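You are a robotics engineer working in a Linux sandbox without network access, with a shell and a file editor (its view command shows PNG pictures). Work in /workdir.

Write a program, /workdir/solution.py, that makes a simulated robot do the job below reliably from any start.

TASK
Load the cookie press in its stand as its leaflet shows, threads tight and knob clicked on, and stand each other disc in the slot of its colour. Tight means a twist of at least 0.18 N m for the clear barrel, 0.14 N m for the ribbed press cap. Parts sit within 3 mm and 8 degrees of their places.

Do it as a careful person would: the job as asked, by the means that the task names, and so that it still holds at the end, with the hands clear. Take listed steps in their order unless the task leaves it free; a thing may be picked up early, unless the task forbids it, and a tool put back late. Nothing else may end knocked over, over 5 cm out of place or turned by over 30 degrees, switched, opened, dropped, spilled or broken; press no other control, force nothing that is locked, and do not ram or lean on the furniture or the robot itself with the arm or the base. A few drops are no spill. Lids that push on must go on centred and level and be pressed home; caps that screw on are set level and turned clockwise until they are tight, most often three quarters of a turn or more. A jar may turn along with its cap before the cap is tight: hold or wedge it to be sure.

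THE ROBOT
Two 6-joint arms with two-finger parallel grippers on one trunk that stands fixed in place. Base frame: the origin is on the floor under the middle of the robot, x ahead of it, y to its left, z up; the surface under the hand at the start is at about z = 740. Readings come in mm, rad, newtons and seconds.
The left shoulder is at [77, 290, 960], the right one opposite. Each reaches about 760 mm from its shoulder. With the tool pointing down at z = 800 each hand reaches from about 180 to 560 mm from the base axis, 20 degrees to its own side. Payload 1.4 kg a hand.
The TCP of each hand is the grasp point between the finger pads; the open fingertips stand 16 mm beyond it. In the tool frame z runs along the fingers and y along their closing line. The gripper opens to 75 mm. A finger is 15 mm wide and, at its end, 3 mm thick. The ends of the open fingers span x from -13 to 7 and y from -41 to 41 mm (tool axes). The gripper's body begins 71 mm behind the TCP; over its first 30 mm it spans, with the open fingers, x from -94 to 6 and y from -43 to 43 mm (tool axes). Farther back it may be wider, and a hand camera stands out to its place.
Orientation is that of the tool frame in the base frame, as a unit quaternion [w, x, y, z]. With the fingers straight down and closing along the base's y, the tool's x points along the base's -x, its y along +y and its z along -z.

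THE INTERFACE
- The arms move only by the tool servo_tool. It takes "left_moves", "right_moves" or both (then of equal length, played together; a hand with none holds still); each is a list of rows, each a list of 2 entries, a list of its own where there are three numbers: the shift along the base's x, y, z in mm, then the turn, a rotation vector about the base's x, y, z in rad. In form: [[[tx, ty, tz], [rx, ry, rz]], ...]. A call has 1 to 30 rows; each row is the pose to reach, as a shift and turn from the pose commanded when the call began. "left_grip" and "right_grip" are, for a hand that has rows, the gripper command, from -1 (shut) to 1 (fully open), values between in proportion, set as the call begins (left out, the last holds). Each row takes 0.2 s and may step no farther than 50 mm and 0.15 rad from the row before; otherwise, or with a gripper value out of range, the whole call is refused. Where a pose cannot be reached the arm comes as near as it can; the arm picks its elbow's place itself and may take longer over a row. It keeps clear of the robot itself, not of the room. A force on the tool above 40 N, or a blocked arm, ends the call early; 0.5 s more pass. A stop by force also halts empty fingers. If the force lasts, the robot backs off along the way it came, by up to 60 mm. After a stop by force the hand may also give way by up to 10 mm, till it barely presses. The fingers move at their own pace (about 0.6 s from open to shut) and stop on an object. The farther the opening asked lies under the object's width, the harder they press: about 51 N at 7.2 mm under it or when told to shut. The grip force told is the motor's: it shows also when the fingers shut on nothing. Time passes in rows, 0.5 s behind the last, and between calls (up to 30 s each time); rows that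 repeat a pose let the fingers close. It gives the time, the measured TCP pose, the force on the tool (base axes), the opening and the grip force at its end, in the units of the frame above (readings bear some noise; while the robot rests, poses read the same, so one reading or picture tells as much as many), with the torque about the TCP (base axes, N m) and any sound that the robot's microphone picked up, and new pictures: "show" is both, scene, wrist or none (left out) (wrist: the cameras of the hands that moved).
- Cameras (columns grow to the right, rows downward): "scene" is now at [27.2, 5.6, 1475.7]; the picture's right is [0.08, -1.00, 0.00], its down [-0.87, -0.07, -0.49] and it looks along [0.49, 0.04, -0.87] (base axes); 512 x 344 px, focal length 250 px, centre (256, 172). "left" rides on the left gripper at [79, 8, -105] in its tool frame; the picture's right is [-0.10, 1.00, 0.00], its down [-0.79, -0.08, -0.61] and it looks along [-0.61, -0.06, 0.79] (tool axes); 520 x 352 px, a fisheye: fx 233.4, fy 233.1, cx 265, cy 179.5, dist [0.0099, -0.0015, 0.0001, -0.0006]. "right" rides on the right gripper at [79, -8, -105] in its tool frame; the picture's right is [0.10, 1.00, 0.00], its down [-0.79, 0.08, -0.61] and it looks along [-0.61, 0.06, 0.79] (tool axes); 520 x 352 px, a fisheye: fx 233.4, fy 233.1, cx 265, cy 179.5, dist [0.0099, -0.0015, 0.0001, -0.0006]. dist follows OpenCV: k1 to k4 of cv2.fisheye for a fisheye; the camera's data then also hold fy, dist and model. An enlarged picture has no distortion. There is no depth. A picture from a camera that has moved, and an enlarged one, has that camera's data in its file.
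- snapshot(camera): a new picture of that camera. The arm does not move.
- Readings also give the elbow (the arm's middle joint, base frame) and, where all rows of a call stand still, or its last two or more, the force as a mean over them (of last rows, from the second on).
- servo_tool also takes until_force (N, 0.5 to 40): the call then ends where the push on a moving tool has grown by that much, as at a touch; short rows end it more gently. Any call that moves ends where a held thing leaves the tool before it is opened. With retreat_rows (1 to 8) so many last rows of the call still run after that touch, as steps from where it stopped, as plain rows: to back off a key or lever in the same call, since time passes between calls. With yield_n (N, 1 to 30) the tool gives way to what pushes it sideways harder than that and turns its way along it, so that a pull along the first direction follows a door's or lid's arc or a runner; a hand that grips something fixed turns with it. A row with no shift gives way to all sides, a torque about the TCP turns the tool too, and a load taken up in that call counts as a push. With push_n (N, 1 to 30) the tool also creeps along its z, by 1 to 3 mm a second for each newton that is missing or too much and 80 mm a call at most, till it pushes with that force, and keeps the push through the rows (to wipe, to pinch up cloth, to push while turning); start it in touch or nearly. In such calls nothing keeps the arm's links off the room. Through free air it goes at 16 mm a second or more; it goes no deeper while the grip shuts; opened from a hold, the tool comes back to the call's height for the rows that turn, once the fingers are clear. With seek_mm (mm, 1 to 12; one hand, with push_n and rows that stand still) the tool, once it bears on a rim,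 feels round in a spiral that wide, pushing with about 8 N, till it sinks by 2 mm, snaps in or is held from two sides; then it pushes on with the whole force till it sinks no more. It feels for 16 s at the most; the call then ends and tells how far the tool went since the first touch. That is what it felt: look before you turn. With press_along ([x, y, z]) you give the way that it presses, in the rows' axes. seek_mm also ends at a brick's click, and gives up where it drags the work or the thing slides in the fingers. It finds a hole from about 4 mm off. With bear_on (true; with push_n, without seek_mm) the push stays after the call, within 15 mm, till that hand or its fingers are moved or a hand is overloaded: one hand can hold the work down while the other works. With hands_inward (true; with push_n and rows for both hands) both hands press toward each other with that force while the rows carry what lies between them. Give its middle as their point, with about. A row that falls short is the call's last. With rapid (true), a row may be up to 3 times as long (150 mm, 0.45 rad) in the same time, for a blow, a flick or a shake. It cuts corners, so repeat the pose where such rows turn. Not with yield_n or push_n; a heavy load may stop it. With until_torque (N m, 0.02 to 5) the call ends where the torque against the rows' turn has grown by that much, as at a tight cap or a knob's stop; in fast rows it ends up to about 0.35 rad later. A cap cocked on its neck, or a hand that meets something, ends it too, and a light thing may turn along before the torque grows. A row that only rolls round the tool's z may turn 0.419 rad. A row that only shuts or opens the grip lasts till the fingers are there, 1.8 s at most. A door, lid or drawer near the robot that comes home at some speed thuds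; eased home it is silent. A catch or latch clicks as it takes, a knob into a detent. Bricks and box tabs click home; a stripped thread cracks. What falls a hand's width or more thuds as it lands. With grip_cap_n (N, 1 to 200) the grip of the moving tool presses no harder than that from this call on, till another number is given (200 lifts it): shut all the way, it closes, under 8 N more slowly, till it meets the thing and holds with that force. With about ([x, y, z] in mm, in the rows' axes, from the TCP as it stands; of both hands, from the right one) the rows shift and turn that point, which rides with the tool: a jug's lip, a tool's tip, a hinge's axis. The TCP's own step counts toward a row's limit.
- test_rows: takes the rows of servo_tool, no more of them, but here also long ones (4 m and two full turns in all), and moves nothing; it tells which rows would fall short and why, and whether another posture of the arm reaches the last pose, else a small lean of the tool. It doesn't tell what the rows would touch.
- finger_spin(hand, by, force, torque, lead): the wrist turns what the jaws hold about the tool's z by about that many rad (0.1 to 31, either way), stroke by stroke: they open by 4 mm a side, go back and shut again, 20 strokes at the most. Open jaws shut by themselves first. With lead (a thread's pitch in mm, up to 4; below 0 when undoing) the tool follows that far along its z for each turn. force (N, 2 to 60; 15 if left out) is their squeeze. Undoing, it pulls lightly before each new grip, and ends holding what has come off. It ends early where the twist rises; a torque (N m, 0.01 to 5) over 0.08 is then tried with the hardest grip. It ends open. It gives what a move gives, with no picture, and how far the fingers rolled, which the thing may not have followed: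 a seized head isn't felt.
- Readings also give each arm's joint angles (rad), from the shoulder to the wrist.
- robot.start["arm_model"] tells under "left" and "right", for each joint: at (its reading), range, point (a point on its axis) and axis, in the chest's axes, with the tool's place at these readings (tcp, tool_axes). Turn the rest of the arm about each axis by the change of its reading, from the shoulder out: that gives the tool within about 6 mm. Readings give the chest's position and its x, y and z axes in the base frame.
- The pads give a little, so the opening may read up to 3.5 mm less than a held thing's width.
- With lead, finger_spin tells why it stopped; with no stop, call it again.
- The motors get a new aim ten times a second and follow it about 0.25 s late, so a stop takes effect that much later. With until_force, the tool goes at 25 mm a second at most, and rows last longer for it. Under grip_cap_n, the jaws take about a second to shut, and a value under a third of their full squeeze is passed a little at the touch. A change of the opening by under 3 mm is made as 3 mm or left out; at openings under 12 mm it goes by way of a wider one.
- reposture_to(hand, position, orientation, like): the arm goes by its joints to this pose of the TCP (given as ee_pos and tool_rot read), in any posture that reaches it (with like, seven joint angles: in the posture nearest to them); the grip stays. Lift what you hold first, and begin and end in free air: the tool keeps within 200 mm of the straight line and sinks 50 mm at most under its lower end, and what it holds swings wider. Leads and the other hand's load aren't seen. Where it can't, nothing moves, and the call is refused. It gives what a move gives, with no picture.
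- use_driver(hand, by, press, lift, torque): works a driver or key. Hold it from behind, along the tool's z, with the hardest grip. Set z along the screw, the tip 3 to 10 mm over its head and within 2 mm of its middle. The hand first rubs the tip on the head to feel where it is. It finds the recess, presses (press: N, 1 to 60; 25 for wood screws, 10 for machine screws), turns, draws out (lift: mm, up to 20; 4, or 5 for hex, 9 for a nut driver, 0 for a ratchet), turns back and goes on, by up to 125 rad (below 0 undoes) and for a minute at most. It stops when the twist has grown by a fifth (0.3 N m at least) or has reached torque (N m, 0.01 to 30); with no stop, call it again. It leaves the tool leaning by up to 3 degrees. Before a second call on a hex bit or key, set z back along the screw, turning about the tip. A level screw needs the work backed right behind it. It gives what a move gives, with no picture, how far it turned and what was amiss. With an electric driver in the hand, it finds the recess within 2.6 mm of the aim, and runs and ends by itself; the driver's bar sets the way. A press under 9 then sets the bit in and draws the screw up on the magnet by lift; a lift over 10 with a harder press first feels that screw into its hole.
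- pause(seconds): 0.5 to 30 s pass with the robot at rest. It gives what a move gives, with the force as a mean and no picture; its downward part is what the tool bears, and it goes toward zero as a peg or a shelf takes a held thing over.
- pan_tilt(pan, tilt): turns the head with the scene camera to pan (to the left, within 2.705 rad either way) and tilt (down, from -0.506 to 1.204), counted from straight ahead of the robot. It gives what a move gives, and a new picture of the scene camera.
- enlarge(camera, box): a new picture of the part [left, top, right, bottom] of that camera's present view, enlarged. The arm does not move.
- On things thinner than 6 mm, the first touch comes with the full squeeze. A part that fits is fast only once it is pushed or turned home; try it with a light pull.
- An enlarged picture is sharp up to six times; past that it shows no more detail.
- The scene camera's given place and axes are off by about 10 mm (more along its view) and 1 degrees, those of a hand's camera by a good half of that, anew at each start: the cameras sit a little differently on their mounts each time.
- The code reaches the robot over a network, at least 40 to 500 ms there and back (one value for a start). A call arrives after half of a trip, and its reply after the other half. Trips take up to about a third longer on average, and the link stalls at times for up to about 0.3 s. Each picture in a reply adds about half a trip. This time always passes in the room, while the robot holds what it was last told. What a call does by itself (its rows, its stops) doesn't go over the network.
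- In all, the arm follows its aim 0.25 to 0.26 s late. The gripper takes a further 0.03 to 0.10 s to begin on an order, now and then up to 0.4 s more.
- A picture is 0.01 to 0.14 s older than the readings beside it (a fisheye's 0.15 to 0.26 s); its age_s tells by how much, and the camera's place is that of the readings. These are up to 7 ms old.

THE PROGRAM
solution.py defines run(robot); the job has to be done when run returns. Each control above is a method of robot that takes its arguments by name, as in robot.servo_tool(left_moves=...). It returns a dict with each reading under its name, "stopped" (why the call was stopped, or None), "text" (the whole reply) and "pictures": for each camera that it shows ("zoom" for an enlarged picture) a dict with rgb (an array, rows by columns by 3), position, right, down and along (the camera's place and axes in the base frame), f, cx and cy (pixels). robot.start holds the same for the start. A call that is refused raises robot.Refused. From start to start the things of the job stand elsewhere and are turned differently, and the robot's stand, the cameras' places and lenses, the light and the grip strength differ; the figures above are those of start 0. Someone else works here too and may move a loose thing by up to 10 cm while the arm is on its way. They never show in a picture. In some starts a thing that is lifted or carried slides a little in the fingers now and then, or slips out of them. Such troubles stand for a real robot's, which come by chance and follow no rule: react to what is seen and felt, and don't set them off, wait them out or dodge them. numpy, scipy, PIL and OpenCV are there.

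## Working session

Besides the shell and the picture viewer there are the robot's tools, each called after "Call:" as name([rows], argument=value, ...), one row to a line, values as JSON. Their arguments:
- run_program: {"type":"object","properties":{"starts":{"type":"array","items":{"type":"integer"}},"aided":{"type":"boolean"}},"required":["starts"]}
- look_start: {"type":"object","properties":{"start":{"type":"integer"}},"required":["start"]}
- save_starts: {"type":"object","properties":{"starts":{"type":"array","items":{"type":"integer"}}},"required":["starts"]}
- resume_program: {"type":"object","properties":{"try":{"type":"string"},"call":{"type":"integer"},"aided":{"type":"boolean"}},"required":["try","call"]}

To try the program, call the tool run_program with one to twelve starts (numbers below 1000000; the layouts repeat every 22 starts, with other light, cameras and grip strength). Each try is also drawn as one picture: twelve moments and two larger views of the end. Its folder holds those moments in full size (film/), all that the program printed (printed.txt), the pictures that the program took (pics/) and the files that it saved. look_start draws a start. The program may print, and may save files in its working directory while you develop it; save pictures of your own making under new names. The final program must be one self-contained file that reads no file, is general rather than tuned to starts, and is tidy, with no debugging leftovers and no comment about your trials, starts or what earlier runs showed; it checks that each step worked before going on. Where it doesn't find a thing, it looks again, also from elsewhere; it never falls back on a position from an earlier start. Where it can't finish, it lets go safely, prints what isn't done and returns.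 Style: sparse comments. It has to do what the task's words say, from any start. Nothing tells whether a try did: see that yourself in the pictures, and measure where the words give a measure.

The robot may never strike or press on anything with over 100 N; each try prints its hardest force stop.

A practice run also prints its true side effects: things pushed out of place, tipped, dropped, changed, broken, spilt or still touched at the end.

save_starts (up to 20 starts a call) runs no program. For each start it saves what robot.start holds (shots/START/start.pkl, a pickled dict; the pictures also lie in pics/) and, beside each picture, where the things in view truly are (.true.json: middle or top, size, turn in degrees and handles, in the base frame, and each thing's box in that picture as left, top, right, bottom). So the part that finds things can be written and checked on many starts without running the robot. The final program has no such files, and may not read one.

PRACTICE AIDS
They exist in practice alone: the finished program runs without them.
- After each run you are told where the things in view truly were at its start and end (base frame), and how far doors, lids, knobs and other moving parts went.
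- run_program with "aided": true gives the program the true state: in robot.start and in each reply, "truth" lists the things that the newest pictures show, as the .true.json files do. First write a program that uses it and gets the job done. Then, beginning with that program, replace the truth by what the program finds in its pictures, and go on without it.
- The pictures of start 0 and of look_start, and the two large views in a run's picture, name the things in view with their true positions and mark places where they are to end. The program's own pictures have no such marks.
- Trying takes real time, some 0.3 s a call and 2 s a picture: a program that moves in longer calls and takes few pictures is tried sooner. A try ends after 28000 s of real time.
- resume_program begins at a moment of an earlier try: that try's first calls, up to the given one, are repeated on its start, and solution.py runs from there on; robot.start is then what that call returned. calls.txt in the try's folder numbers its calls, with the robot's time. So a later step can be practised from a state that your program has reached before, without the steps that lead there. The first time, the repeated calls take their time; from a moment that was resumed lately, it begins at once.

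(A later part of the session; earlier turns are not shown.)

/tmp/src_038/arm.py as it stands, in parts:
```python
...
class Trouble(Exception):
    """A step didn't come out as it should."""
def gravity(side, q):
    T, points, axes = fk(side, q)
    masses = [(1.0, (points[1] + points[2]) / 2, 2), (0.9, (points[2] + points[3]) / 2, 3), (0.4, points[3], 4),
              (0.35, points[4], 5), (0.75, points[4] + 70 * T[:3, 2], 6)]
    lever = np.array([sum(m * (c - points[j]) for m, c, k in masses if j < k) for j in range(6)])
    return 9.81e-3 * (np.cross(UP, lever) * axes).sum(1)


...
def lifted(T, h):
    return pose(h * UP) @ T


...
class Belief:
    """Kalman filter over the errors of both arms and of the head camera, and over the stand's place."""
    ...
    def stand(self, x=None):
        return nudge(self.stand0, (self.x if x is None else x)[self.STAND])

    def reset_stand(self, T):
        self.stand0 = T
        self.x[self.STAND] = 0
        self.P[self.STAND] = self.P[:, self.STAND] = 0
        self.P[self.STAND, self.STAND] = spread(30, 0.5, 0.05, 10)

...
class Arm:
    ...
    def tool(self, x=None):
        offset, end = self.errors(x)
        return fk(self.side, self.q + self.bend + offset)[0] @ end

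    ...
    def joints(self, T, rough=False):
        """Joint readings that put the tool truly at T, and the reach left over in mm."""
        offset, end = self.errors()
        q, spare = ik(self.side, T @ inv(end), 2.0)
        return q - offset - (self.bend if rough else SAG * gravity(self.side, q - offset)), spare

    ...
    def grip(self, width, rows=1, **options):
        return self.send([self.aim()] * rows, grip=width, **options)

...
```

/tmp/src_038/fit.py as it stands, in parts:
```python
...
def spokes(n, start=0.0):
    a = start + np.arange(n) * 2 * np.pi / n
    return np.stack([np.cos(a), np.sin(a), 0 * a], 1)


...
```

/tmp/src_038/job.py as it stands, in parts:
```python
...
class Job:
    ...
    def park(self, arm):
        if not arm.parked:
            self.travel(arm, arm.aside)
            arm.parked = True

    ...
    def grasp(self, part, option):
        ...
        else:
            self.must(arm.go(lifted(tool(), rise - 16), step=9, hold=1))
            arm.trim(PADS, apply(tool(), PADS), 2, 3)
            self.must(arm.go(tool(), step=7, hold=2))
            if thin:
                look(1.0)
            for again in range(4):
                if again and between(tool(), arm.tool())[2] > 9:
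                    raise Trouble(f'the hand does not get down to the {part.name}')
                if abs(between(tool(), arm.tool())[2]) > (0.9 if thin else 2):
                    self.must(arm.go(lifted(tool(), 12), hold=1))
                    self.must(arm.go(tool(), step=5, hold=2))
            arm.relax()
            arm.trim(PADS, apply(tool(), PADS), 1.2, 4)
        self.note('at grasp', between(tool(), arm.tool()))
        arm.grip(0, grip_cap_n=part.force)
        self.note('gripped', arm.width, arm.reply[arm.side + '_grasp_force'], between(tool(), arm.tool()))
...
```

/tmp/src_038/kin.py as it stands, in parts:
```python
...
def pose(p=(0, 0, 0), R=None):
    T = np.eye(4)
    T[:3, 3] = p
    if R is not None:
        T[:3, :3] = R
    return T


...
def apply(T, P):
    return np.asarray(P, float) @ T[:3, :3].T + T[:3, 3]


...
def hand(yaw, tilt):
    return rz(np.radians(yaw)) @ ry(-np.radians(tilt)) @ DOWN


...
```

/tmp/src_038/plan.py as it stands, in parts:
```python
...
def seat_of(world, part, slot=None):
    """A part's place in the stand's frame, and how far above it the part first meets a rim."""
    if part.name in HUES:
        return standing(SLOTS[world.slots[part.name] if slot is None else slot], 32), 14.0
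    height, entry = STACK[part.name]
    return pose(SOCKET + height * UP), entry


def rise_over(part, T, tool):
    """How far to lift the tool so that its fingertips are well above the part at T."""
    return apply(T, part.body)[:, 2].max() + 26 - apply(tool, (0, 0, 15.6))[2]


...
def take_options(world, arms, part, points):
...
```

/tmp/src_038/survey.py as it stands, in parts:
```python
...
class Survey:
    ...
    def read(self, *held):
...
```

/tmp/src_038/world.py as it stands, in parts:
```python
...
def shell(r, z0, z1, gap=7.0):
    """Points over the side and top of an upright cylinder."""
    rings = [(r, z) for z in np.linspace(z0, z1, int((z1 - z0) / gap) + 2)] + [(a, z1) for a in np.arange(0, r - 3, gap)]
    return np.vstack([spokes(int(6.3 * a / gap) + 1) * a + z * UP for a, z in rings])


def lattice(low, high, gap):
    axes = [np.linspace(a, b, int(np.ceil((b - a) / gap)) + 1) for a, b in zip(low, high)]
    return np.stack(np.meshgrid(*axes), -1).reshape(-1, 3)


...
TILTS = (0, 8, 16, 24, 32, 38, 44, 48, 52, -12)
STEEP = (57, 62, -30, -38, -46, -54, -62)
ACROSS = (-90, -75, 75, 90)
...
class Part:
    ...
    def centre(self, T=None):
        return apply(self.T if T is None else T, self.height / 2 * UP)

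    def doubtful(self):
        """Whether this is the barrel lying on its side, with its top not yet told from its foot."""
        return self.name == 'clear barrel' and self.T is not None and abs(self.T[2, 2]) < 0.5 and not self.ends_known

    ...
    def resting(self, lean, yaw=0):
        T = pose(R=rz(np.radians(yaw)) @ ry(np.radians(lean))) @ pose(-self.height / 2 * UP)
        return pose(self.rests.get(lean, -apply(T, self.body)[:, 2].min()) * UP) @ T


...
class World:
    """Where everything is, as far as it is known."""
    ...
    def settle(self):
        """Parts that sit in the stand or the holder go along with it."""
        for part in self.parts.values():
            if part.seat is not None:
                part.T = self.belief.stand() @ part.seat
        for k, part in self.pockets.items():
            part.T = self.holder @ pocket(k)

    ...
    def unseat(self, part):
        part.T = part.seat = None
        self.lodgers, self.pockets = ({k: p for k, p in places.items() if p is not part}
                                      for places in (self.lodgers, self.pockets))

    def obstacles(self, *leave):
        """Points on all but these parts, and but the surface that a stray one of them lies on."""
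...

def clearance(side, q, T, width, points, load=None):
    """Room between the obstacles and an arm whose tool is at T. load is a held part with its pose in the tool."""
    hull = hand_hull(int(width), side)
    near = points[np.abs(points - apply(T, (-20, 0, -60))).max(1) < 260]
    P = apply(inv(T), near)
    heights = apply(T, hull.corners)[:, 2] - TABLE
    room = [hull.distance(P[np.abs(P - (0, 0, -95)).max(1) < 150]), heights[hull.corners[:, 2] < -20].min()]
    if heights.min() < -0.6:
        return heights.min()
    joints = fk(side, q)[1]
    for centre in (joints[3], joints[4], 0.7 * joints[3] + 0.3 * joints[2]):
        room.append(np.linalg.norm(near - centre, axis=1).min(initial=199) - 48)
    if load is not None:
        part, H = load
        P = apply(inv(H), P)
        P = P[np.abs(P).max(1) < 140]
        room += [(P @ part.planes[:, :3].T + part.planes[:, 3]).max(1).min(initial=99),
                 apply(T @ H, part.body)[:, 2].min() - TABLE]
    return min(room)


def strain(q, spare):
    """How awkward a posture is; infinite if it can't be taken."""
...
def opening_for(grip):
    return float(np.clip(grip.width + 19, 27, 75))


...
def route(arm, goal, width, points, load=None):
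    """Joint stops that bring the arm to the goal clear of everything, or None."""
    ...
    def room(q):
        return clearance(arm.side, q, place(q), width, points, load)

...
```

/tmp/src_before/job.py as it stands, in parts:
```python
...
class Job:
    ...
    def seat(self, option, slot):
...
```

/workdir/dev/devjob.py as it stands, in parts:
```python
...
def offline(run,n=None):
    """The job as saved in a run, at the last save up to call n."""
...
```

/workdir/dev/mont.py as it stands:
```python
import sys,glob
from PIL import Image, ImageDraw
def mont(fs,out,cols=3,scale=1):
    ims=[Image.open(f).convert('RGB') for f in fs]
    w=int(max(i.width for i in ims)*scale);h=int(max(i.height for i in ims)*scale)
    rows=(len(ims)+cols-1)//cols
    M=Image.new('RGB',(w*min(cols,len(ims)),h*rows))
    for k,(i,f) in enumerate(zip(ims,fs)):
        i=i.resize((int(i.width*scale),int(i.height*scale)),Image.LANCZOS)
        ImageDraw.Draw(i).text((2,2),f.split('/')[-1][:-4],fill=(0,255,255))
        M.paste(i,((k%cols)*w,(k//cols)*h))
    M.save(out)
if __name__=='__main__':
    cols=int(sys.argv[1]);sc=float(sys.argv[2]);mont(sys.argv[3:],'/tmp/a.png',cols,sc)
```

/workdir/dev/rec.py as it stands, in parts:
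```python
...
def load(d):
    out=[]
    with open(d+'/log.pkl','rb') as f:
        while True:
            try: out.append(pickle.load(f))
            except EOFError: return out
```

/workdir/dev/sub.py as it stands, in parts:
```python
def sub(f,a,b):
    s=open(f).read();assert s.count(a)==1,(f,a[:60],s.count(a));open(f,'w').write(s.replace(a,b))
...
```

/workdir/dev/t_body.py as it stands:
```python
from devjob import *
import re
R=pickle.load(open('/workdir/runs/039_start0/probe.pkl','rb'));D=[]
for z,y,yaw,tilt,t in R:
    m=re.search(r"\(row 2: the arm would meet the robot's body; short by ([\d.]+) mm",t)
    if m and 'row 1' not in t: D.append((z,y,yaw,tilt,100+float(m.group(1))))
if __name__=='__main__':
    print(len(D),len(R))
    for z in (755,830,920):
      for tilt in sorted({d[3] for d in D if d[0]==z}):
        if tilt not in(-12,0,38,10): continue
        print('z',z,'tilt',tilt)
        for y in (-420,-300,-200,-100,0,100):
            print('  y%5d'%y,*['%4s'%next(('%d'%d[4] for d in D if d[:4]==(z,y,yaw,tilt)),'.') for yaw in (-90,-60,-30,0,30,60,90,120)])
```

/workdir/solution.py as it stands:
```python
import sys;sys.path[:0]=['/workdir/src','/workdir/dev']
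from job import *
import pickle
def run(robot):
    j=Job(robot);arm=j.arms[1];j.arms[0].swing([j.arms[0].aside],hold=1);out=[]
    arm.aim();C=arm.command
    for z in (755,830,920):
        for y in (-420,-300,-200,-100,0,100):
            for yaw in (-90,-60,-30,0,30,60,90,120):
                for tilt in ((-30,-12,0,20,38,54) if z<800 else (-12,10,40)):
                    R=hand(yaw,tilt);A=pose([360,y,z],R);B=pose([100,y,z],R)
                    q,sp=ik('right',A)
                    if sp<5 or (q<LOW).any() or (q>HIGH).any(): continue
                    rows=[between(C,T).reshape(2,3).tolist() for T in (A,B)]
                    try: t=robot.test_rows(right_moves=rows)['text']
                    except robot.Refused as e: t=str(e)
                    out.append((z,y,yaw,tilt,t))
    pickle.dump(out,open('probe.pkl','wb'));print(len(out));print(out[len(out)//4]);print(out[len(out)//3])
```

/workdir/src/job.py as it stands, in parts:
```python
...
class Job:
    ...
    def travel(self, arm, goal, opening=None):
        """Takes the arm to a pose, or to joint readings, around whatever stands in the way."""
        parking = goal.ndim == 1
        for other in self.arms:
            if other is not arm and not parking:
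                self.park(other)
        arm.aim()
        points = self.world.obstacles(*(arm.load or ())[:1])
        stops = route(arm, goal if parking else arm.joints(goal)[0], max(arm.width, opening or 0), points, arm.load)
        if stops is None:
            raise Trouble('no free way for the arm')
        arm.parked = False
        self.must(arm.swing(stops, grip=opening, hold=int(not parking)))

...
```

```bash
cd /workdir; . dev/env; python3 - <<'E'
from sub import sub
sub('src/world.py','''    joints = fk(side, q)[1]
    for centre in''','''    read, joints, _ = fk(side, q)
    room.append(((apply(read, HOUSING) - TRUNK) * [1, 0, 1] + [0, abs(read[1, 3]) - 520, 0]).max(1).min())
    for centre in''')
sub('src/world.py','''def clearance(side,''','''# the robot keeps the gripper's housing in front of or above this edge of its trunk
TRUNK = np.array([170, 0, 925])
HOUSING = np.vstack([lattice((-95, y, -135), (5, y, -66), 35) for y in (-61, 61)])


def clearance(side,''')
E
cat > /tmp/q.py <<'E'
from t_body import *
import world
world.TABLE=600
w=World(Belief());pts=w.fixtures['robot']
rows=[]
for z,y,yaw,tilt,x in D:
  if z<900:
    T=pose([x,y,z],hand(yaw,tilt));q,_=ik('right',T)
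    rows.append((z,y,yaw,tilt,x,clearance('right',q,T,75,pts),strain(q,_)))
A=np.array(rows);print(len(A),np.percentile(A[:,5],[0,5,25,50,75]))
for r in A[(A[:,5]>0)&np.isfinite(A[:,6])]: print(r.round(0).astype(int).tolist()[:6],end=' ')
world.TABLE=740
for run,n in(('038_start109',178),('036_start87',180),('034_start43',178)):
    j,log=offline(run,n);w=j.world;p=w.parts['press cap'];pts=w.obstacles(p)
    print('\n',p.centre().round(),[f'{o.arm.side[0]} {o.grip.kind} {o.grip.tilt} {o.cost:.1f}' for o in take_options(w,j.arms,p,pts).values()])
E
python3 /tmp/q.py
```

```text
323 [-87.49 -29.26 -14.    -5.62  -1.41]
[755, -420, -30, 38, 307, 3] [755, -420, 0, 20, 303, 3] [755, -420, 0, 38, 319, 2] [755, -300, -60, 20, 250, 0] [755, -300, -30, 20, 292, 0] [755, -300, -30, 38, 307, 2] [755, -300, 0, 20, 303, 3] [755, -300, 0, 38, 319, 2] [755, -300, 30, 20, 284, 3] [755, -300, 30, 38, 299, 0] [755, -200, -60, 20, 250, 2] [755, -200, -30, 20, 292, 1] [755, -200, -30, 38, 307, 4] [755, -200, 0, 20, 303, 3] [755, -200, 0, 38, 319, 2] [755, -200, 30, 20, 284, 1] [755, -200, 30, 38, 299, 4] [755, -100, -60, 20, 250, 2] [755, -100, -30, 20, 292, 2] [755, -100, -30, 38, 307, 1] [755, -100, 0, 20, 303, 3] [755, -100, 0, 38, 319, 2] [755, -100, 30, 38, 299, 3] [755, 0, -30, 20, 292, 3] [755, 0, -30, 38, 307, 0] [755, 0, 0, 20, 303, 3] [755, 0, 0, 38, 319, 2] [755, 0, 30, 20, 284, 3] [755, 0, 30, 38, 299, 1] [755, 100, -30, 20, 292, 0] [755, 100, -30, 38, 307, 2] [755, 100, 0, 20, 303, 3] [755, 100, 0, 38, 319, 2] [755, 100, 30, 20, 284, 3] [755, 100, 30, 38, 299, 1] [830, -420, 0, -12, 175, 8] [830, -420, 0, 40, 321, 1] [830, -420, 30, -12, 193, 0] [830, -300, -30, -12, 193, 0] [830, -300, 0, -12, 203, 32] [830, -300, 0, 10, 245, 8] [830, -300, 0, 40, 321, 1] [830, -300, 30, -12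, 193, 0] [830, -300, 30, 40, 300, 1] [830, -200, -30, -12, 193, 0] [830, -200, 0, -12, 175, 8] [830, -200, 0, 40, 321, 1] [830, -200, 30, -12, 193, 0] [830, -200, 30, 10, 215, 0] [830, -200, 30, 40, 300, 2] [830, -100, -30, -12, 193, 0] [830, -100, 0, -12, 174, 7] [830, -100, 0, 40, 321, 1] [830, -100, 30, -12, 193, 0] [830, -100, 30, 40, 300, 0] [830, 0, -30, -12, 193, 0] [830, 0, 0, -12, 174, 7] [830, 0, 0, 40, 321, 1] [830, 0, 30, -12, 193, 0] [830, 100, -30, -12, 193, 0] [830, 100, 0, 40, 321, 1] [830, 100, 30, 40, 300, 1] 
 [ 214. -194.  748.] ['l above -30 8.6', 'r above -30 3.4', 'r above -38 4.7']

 [ 217. -195.  748.] ['l above -30 9.1', 'r above -30 3.3', 'r above -38 4.7']

 [ 219. -195.  748.] ['l above -30 8.8', 'r above -30 3.3', 'r above -38 5.2']
```

```bash
cd /workdir; . dev/env; python3 dev/mont.py 2 0.8 runs/038_start109/film/06* runs/038_start109/film/08* ; python3 - <<'E'
from t_body import *
for z in (755,830):
  for tilt in sorted({d[3] for d in D if d[0]==z}):
    print(z,tilt,*['%4s'%next(('%d'%d[4] for d in D if d[:4]==(z,-100,yaw,tilt)),'.') for yaw in (-90,-60,-30,0,30,60,90,120)])
E
```

```text
755 -30    .  207  180  149    .  208  228  256
755 -12    .  215  191  162  191  217  228  272
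755 0    .  221  200  170  202  222  228  266
755 20    .  250  292  303  284  233  228  253
755 38    .    .  307  319  299  242  228  238
755 54    .    .  279  294  273  244  228  223
830 -12    .  208  193  174  193  208  221  252
830 10    .  215  200  176  200  215  217  224
830 40    .    .  303  321  300  242  222  211
```

View /tmp/a.png

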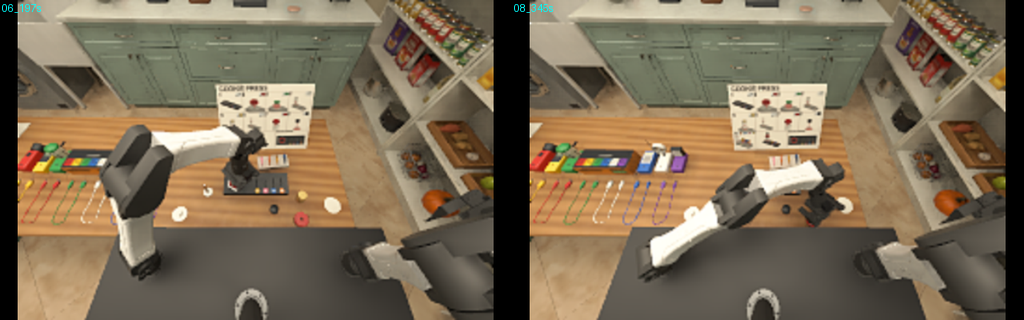

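```bash
cd /workdir; . dev/env; sed -i 's/^STEEP = (57, 62, -30,/STEEP = (57, 62, -21, -30,/' src/world.py; cat > dev/t_plans.py <<'E'
from devjob import *
from multiprocessing import Pool
import world
def work(d):
    j,log=offline(d,19);w=j.world;out=[]
    for name in STACK:
        p=w.parts[name]
        if p.T is None or p.centre()[0]>340: continue
        pts=w.obstacles(p);c=[]
        for x in (0,170):
            world.TRUNK[0]=x;o=min(take_options(w,j.arms,p,pts).values(),key=lambda o:o.cost,default=None);c.append(o and (o.arm.side[0],o.grip.tilt,round(float(o.cost),1)))
        if c[0]!=c[1]: out.append((name,p.centre().round().tolist(),*c))
    return d,out
if __name__=='__main__':
    L={}
    for d in sorted(glob.glob('runs/03[468]_*')):
        if glob.glob(d+'/state_01*'): L[int(d.split('start')[1])%22]=d[5:]
    print(len(L))
    for d,o in Pool(2).map(work,L.values()):
        if o: print(d,o)
E
OMP_NUM_THREADS=1 python3 dev/t_plans.py; cp dev/sol_main.py solution.py; ls runs/038_start109/state_17*
```

```text
17
038_start105 [('dough log', [223.0, -252.0, 765.0], ('r', -12, 0.2), ('r', -12, 0.5))]
038_start109 [('nozzle ring', [220.0, 39.0, 750.0], ('r', 38, 3.1), ('r', 38, 4.4)), ('press cap', [214.0, -194.0, 748.0], ('r', -12, 4.4), None)]
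runs/038_start109/state_178_334.9.pkl
```

Call:
resume_program(try="038_start109", call=178, aided=true)

```text
start 109: the program ran to its end; ended at 690 s after 205 calls; force stops 0; side effects: none; picture: runs/040_start109/film.png
truly, at the start (base frame, mm): slate press stand middle [366.0, -15.0, 755.0], turned -89.0 degrees; nozzle ring middle [222.0, 37.0, 750.0], turned -113.0 degrees; tree disc middle [236.0, 294.0, 759.0], turned -99.0 degrees; chilled dough log middle [302.0, -203.0, 765.0], turned 3.0 degrees; press piston middle [329.0, 192.0, 779.0], turned 167.0 degrees; star disc middle [481.0, -113.0, 769.0], turned 7.0 degrees; heart disc middle [473.0, -41.0, 769.0], turned 7.0 degrees; fish disc middle [485.0, -149.0, 769.0], turned 7.0 degrees; shell disc middle [477.0, -77.0, 769.0], turned 7.0 degrees; clear barrel middle [461.0, 222.0, 764.0], turned -108.0 degrees; ribbed press cap middle [215.0, -195.0, 748.0], turned -140.0 degrees; black palm knob middle [251.0, -88.0, 754.0], turned 65.0 degrees; dough coaster middle [275.0, -335.0, 742.0], turned 90.0 degrees; disc rest middle [236.0, 294.0, 749.0], turned 81.0 degrees; white disc holder middle [479.0, -95.0, 749.0], turned -83.0 degrees; purple round plug middle [363.0, 394.0, 746.0], turned -90.0 degrees
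truly, at the end (base frame, mm): slate press stand middle [366.0, -15.0, 755.0], turned -90.0 degrees; nozzle ring middle [365.0, 70.0, 772.0], turned 149.0 degrees; tree disc middle [365.0, 70.0, 770.0], turned -87.0 degrees; chilled dough log middle [365.0, 71.0, 797.0], turned 32.0 degrees; press piston middle [366.0, 70.0, 861.0], turned 153.0 degrees; star disc middle [365.0, -20.0, 772.0], turned 1.0 degrees; heart disc middle [367.0, -55.0, 772.0], turned -180.0 degrees; fish disc middle [366.0, -90.0, 772.0], turned -180.0 degrees; shell disc middle [368.0, -125.0, 772.0], turned -179.0 degrees; clear barrel middle [365.0, 70.0, 819.0], turned 138.0 degrees; ribbed press cap middle [365.0, 70.0, 864.0], turned -139.0 degrees; black palm knob middle [366.0, 70.0, 902.0], turned 81.0 degrees; purple lead middle [265.0, 420.0, 742.0]; blue lead middle [265.0, 536.0, 742.0]; disc rest middle [236.0, 294.0, 749.0], turned 81.0 degrees; dough coaster middle [275.0, -335.0, 742.0], turned 90.0 degrees
```

```bash
cd /workdir; . dev/env; python3 - <<'E'
from sub import sub
sub('src/job.py','''                    raise Trouble(f'the hand does not get down''','''                    grip.failures += 1
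                    raise Trouble(f'the hand does not get down''')
E
ls shots | tr '\n' ' '; cat > dev/layouts.py <<'E'
from devjob import *
import json
def layout(n):
    L={}
    for f in sorted(glob.glob(f'/workdir/shots/{n}/pics/*.true.json')):
        t=json.load(open(f));t=t if isinstance(t,list) else t.get('things',t)
        for x in t: L[x['name']]=x
    return L
if __name__=='__main__':
    print(layout(0)['slate press stand'])
    names=['slate press stand','white disc holder','cookie press leaflet','disc rest','nozzle ring','clear barrel','chilled dough log','press piston','ribbed press cap','black palm knob','dough coaster']
    for n in range(22):
        L=layout(n);print(n,*['%4d,%4d'%tuple(L[k]['centre'][:2])+('/%d'%L[k].get('turn',L[k].get('yaw',0)) if k in names[:2] else '') if k in L else '    ?    ' for k in names],sep=' |')
E
python3 dev/layouts.py
```

```text
0 1 10 11 12 13 14 15 16 17 18 19 2 20 21 3 4 5 6 7 8 9 {'name': 'slate press stand', 'centre': [440.0, -141.0, 755.0], 'size': [280.0, 96.0, 30.0], 'yaw': -94.0, 'tilt': 0, 'foot_top_z': [740.0, 770.0], 'box': [268, 154, 356, 195]}
0 | 440,-141/-94 | 564,  -3/-74 |    ?     | 421, 259 | 344,  68 | 548, 232 | 583,-228 | 328,-226 | 307,-130 | 541,-138 | 375,-335
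1 | 618, 102/-101 |    ?     |    ?     | 493,  98 | 450, -41 | 392, 191 | 440,-289 | 525,-321 | 708,-199 | 567,-389 | 475,-435
2 | 457, -82/-92 | 574,-148/-91 |    ?     | 419, 124 | 632, -14 | 507, 128 | 478,-300 | 324,-203 | 559,-388 | 382,-283 | 425,-385
3 | 459,  58/-100 | 591,  61/-90 |    ?     | 394, 386 | 291, 251 | 518, 286 | 488,-206 | 335, 103 | 312, -11 | 380,-157 | 375,-235
4 | 428, 141/-96 | 562, 142/-96 |    ?     | 298, 457 | 547, 339 | 423, 359 | 591,-206 | 492,-167 | 297, 101 | 407, -55 | 325,-185
5 | 381, -48/-91 | 525, -79/-78 | 714, -58 | 270, 215 | 280, 126 | 553, 131 | 432,-299 | 253,-225 | 235, -43 | 252,-412 | 325,-385
6 | 448,-150/-93 | 579,-160/-83 |    ?     | 350, 206 | 324, -14 | 472, 122 | 320,-195 | 341,-303 | 477,-403 | 616,-412 | 375,-435
7 | 399,  39/-87 | 519, -12/-97 |    ?     | 369, 247 | 273,  59 | 572, 159 | 396,-309 | 238,-211 | 432,-159 | 350,-186 | 325,-285
8 | 402, -28/92 | 523, -33/-90 |    ?     | 288, 109 | 505, 122 | 467, 206 | 416,-438 | 331,-212 | 288, -82 | 497,-326 | 325,-385
9 | 457,  56/53 |    ?     |    ?     | 425, 320 | 515, 260 | 338, 333 | 355,-310 | 467,-130 | 588,-275 | 634,-126 | 425,-285
10 | 410,  39/-91 | 532,  32/-84 | 698, -29 | 407, 366 | 304, 357 | 461, 241 | 588,-306 | 263,-206 | 276, -37 | 441,-179 | 325,-285
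11 | 400, -14/-135 |    ?     |    ?     | 389, 244 | 571, 244 | 399, 350 | 306,-340 | 360,-190 | 460,-227 | 551,-262 | 375,-335
12 | 343, -40/97 | 487,  29/-79 |    ?     | 367, 222 | 536, 163 | 604,  39 | 428,-226 | 587,-268 | 465,-147 | 305,-257 | 375,-385
13 | 421,  -9/-83 |    ?     |    ?     | 274, 199 | 285, 311 | 438, 252 | 466,-194 | 610,-347 | 267,-108 | 291,-193 | 325,-335
14 | 359, -54/92 | 527, 139/-119 |    ?     | 389, 336 | 647, 366 | 395, 177 | 525,   4 | 574,-219 | 608,  -9 | 707,-280 |    ?    
15 | 405,  15/-90 | 507,  23/-94 |    ?     | 444, 370 | 522, 163 | 390, 223 | 457,-205 | 349,-212 | 285,  96 | 608,-249 | 325,-285
16 | 418, -34/-83 | 572, -20/-58 |    ?     | 325, 281 | 572, 207 | 470, 287 | 300,-304 | 583,-154 | 572,-293 | 453,-354 | 375,-335
17 | 414, -34/-80 | 542,  70/-90 |    ?     | 392, 339 | 281,  72 | 294, 237 | 222,-254 | 294,-198 | 450,-246 | 297, -63 | 325,-285
18 | 427, -10/-89 | 574, -38/-69 |    ?     | 331, 281 | 315,  97 | 516, 272 | 318,-231 | 599,-262 | 570,-184 | 424,-240 | 375,-335
19 | 453,-152/-100 | 598,-130/-80 |    ?     | 331, 100 | 592,  27 | 569, 155 | 317,-215 | 548,-342 | 530,-430 | 331,-279 | 375,-435
20 | 459, -78/97 | 588, -37/-84 |    ?     | 363, 307 | 317, 167 | 577, 228 | 417,-264 | 330,-202 | 339, -21 | 467,-328 | 389,-296
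21 | 366, -14/-89 | 479, -95/-83 |    ?     | 236, 294 | 222,  38 | 461, 223 | 302,-203 | 329, 192 | 215,-195 | 252, -87 | 275,-335
```

```bash
cd /workdir; . dev/env; cat > dev/synth.py <<'E'
"""Plans whole jobs on made-up layouts, with ideal execution."""
from layouts import *
from multiprocessing import Pool
TN={'nozzle ring':'nozzle ring','clear barrel':'clear barrel','dough log':'chilled dough log','piston':'press piston','press cap':'ribbed press cap','palm knob':'black palm knob'}
LAY=[layout(n) for n in range(22)]
def P(x): return pose([*x['centre'][:2],TABLE],rz(np.radians(x['yaw'])))
def off(n): return np.array(LAY[n].get('dough coaster',{'centre':[425,-285]})['centre'][:2])-(375,-335) if n!=20 else np.zeros(2)
def holder(n):
    L=LAY[n]
    if 'white disc holder' in L: return P(L['white disc holder'])
    c={k:np.array(L[k]['centre']) for k in HUES if k in L};d=c['heart disc']-c['fish disc']
    return pose([*((c['heart disc']+c['fish disc'])/2)[:2],TABLE],rz(np.arctan2(d[1],d[0])))
def foot(T,hx,hy): return apply(T,lattice((-hx,-hy,0),(hx,hy,0),6))[:,:2]
def disc(c,r): return (spokes(40)*r)[:,:2]+c[:2]
RAD={'nozzle ring':32,'dough log':19.5,'piston':20,'press cap':29,'palm knob':19}
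def outline_of(name,T): return foot(T,47.5,24) if name=='clear barrel' else disc(T[:3,3],RAD[name])
def gap(a,b): return cKDTree(a).query(b)[0].min()
def generate(seed):
    rng=np.random.default_rng(seed)
    while True:
        a,b=rng.integers(22,size=2);o=off(b)
        sh=lambda T,n,j=0,t=0:pose([*(o-off(n)+rng.normal(0,1,2)*j),0])@T@pose(R=rz(rng.normal(0,1)*np.radians(t)))
        S=sh(P(LAY[a]['slate press stand']),a,15,6);H=sh(holder(a),a,20,10);n=rng.integers(22);Rr=sh(P(LAY[n]['disc rest']),n,20)
        feet=[foot(S,140,48),foot(H,72,32),disc(Rr[:3,3],30)]
        if min(gap(feet[0],feet[1]),gap(feet[0],feet[2]),gap(feet[1],feet[2]))<20 or not 330<S[0,3]<630 or H[0,3]>640 or Rr[0,3]<230 or H[0,3]>o[0]+620: continue
        parts={}
        for name in TN:
            for _ in range(50):
                n=rng.integers(22)
                if TN[name] not in LAY[n]: continue
                T=sh(P(LAY[n][TN[name]]),n,25,180);f=outline_of(name,T);c=T[:3,3]
                if min(gap(f,g) for g in feet)>18 and 214<c[0]<min(710,o[0]+660) and min(np.linalg.norm((c-s)[:2]) for s in SH.values())<655 and -450<c[1]-o[1]+0<420:
                    parts[name]=T;feet.append(f);break
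        if len(parts)==6: return o,S,H,Rr,parts
class Sim(Dev):
    def note(s,*w,**k): s.lines.append(' '.join(map(fmt,w)))
    def save(s,l): pass
    def travel(s,arm,goal,opening=None):
        parking=goal.ndim==1
        for o in s.arms:
            if o is not arm and not parking: s.park(o)
        q=goal if parking else arm.joints(goal)[0]
        if route(arm,q,max(arm.width,opening or 0),s.world.obstacles(*(arm.load or ())[:1]),arm.load) is None: raise Trouble('no free way')
        arm.parked=False;s.put(arm,q);arm.width=opening or arm.width
    def put(s,arm,q): arm.q=q;arm.bend=SAG*gravity(arm.side,q)
    def see_part(s,*a): pass
    def examine(s,part):
        if part.doubtful():
            part.ends_known=True;Job.examine(s,part) if 0 else None
        part.examined=True
    def grasp(s,part,o):
        T=part.T@o.like@o.grip.G;s.travel(o.arm,lifted(T,rise_over(part,part.T,T)),opening_for(o.grip));s.put(o.arm,o.arm.joints(T)[0])
        o.arm.load,s.taken,o.arm.width=(part,inv(o.grip.G)),o,o.grip.width;s.costs.append((round(float(o.cost),1),part.name,'take'));return True
    def lift(s,arm):
        part,H=arm.load;rise=rise_over(part,arm.tool()@H,arm.tool())
        if part.seat is not None: rise=max(rise,seat_of(s.world,part)[1]+10)
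        s.world.unseat(part);s.put(arm,arm.joints(lifted(arm.tool(),rise+4))[0])
    def set_down(s,o,T):
        arm=o.arm;part=arm.load[0];tool=T@o.like@inv(arm.load[1]);s.travel(arm,lifted(tool,25));part.T,part.examined,arm.load=T,False,None
        arm.width=opening_for(o.grip);s.put(arm,arm.joints(lifted(tool,max(20,rise_over(part,T,tool))))[0]);s.costs.append((round(float(o.cost),1),part.name,'set'))
    def insert(s,o,slot):
        arm=o.arm;part=arm.load[0];seat,entry=seat_of(s.world,part,slot);tool=s.belief.stand()@seat@o.like@inv(arm.load[1]);s.travel(arm,lifted(tool,entry+28))
        part.seat,arm.load,arm.width=seat,None,opening_for(o.grip);part.home=slot is None
        if part.name in HUES: s.world.lodgers[s.world.slots[part.name] if slot is None else slot]=part
        s.world.settle();s.costs.append((round(float(o.cost),1),part.name,'seat'));return True
    def fasten(s,o): pass
    def recover(s): raise Stop(s.lines[-1])
class Stop(Exception): pass
def build(seed):
    j,log=offline('038_start105',19);j.__class__=Sim;j.lines=[];j.costs=[];w=j.world
    o,S,H,Rr,parts=generate(seed);rng=np.random.default_rng(seed)
    d=np.r_[o-off(17),0];w.fixtures['leaflet']=w.fixtures['leaflet']+d;w.table=(w.table+d[:2]).astype(np.float32)
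    c=w.fixtures['clutter'];c=c[c[:,1]>400]+d
    w.fixtures['clutter']=np.vstack([c,apply(Rr,np.vstack([shell(30,0,3),shell(12,3,15)])),shell(34,0,4)+[375+o[0],-335+o[1],TABLE]])
    j.belief.reset_stand(S);w.holder,w.rest=H,Rr;w.parts['tree disc'].T=lifted(Rr,18)
    for n,T in parts.items(): w.parts[n].T=T@w.parts[n].resting(90) if n=='clear barrel' else T
    w.settle();return j
def work(seed):
    j=build(seed);t=time.time()
    try: j.work();r='ok'
    except (Stop,Trouble) as e: r='FAIL '+str(e)
    return seed,r,len(j.costs)//2,sorted(j.costs)[-2:],int(time.time()-t)
if __name__=='__main__':
    if len(sys.argv)==1:
        G=[]
        for n,L in enumerate(LAY):
            f={'S':foot(P(L['slate press stand']),140,48),'H':foot(holder(n),72,32),'R':disc(np.array(L['disc rest']['centre']),30),**{k:outline_of(k,P(L[v])) for k,v in TN.items() if v in L}}
            G+=[(round(gap(f[a],f[b])),n,a,b) for a in f for b in f if a<b]
        print(sorted(G)[:24]);print(LAY[0]['clear barrel'])
    else:
        for r in Pool(2).imap(work,range(int(sys.argv[1]),int(sys.argv[2]))): print(*r,flush=True)
E
python3 dev/synth.py; OMP_NUM_THREADS=1 timeout 500 python3 dev/synth.py 0 10
```

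```text
[(17, 15, 'H', 'S'), (18, 2, 'S', 'clear barrel'), (19, 9, 'H', 'S'), (21, 2, 'R', 'clear barrel'), (23, 20, 'S', 'dough log'), (24, 4, 'S', 'clear barrel'), (24, 9, 'R', 'clear barrel'), (24, 21, 'H', 'S'), (25, 7, 'H', 'S'), (26, 1, 'H', 'piston'), (27, 19, 'dough log', 'palm knob'), (28, 5, 'R', 'nozzle ring'), (29, 8, 'S', 'nozzle ring'), (30, 7, 'S', 'press cap'), (30, 11, 'S', 'piston'), (30, 13, 'S', 'dough log'), (30, 18, 'S', 'nozzle ring'), (31, 8, 'R', 'S'), (31, 8, 'S', 'piston'), (31, 12, 'S', 'press cap'), (31, 13, 'H', 'S'), (32, 0, 'H', 'S'), (32, 9, 'S', 'nozzle ring'), (32, 12, 'H', 'clear barrel')]
{'name': 'clear barrel', 'centre': [548.0, 232.0, 764.0], 'size': [48.0, 48.0, 95.0], 'yaw': 40.0, 'tilt': 90, 'foot_top_z': [740.0, 788.0]}
0 ok 13 [(2.8, 'palm knob', 'seat'), (3.4, 'press cap', 'seat')] 33
1 ok 14 [(1.8, 'palm knob', 'seat'), (2.1, 'press cap', 'seat')] 27
2 ok 13 [(1.3, 'clear barrel', 'take'), (1.9, 'clear barrel', 'take')] 42
3 ok 14 [(1.5, 'clear barrel', 'set'), (2.1, 'piston', 'seat')] 26
4 ok 14 [(3.4, 'clear barrel', 'seat'), (5.5, 'fish disc', 'take')] 43
5 ok 13 [(1.1, 'press cap', 'take'), (1.2, 'press cap', 'seat')] 40
6 ok 12 [(1.3, 'nozzle ring', 'take'), (3.8, 'clear barrel', 'take')] 24
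7 ok 13 [(1.2, 'clear barrel', 'take'), (1.8, 'tree disc', 'seat')] 33
8 ok 15 [(1.1, 'tree disc', 'seat'), (4.2, 'clear barrel', 'take')] 28
9 ok 12 [(1.4, 'tree disc', 'seat'), (1.7, 'clear barrel', 'take')] 28
```

```bash
cd /workdir; . dev/env; cp -r src /tmp/src_040; cp dev/sol_slip.py solution.py; (OMP_NUM_THREADS=1 nice -n 15 python3 dev/synth.py 10 210 > /tmp/synth1.txt 2>&1 &)
```

```text
(no output)
```

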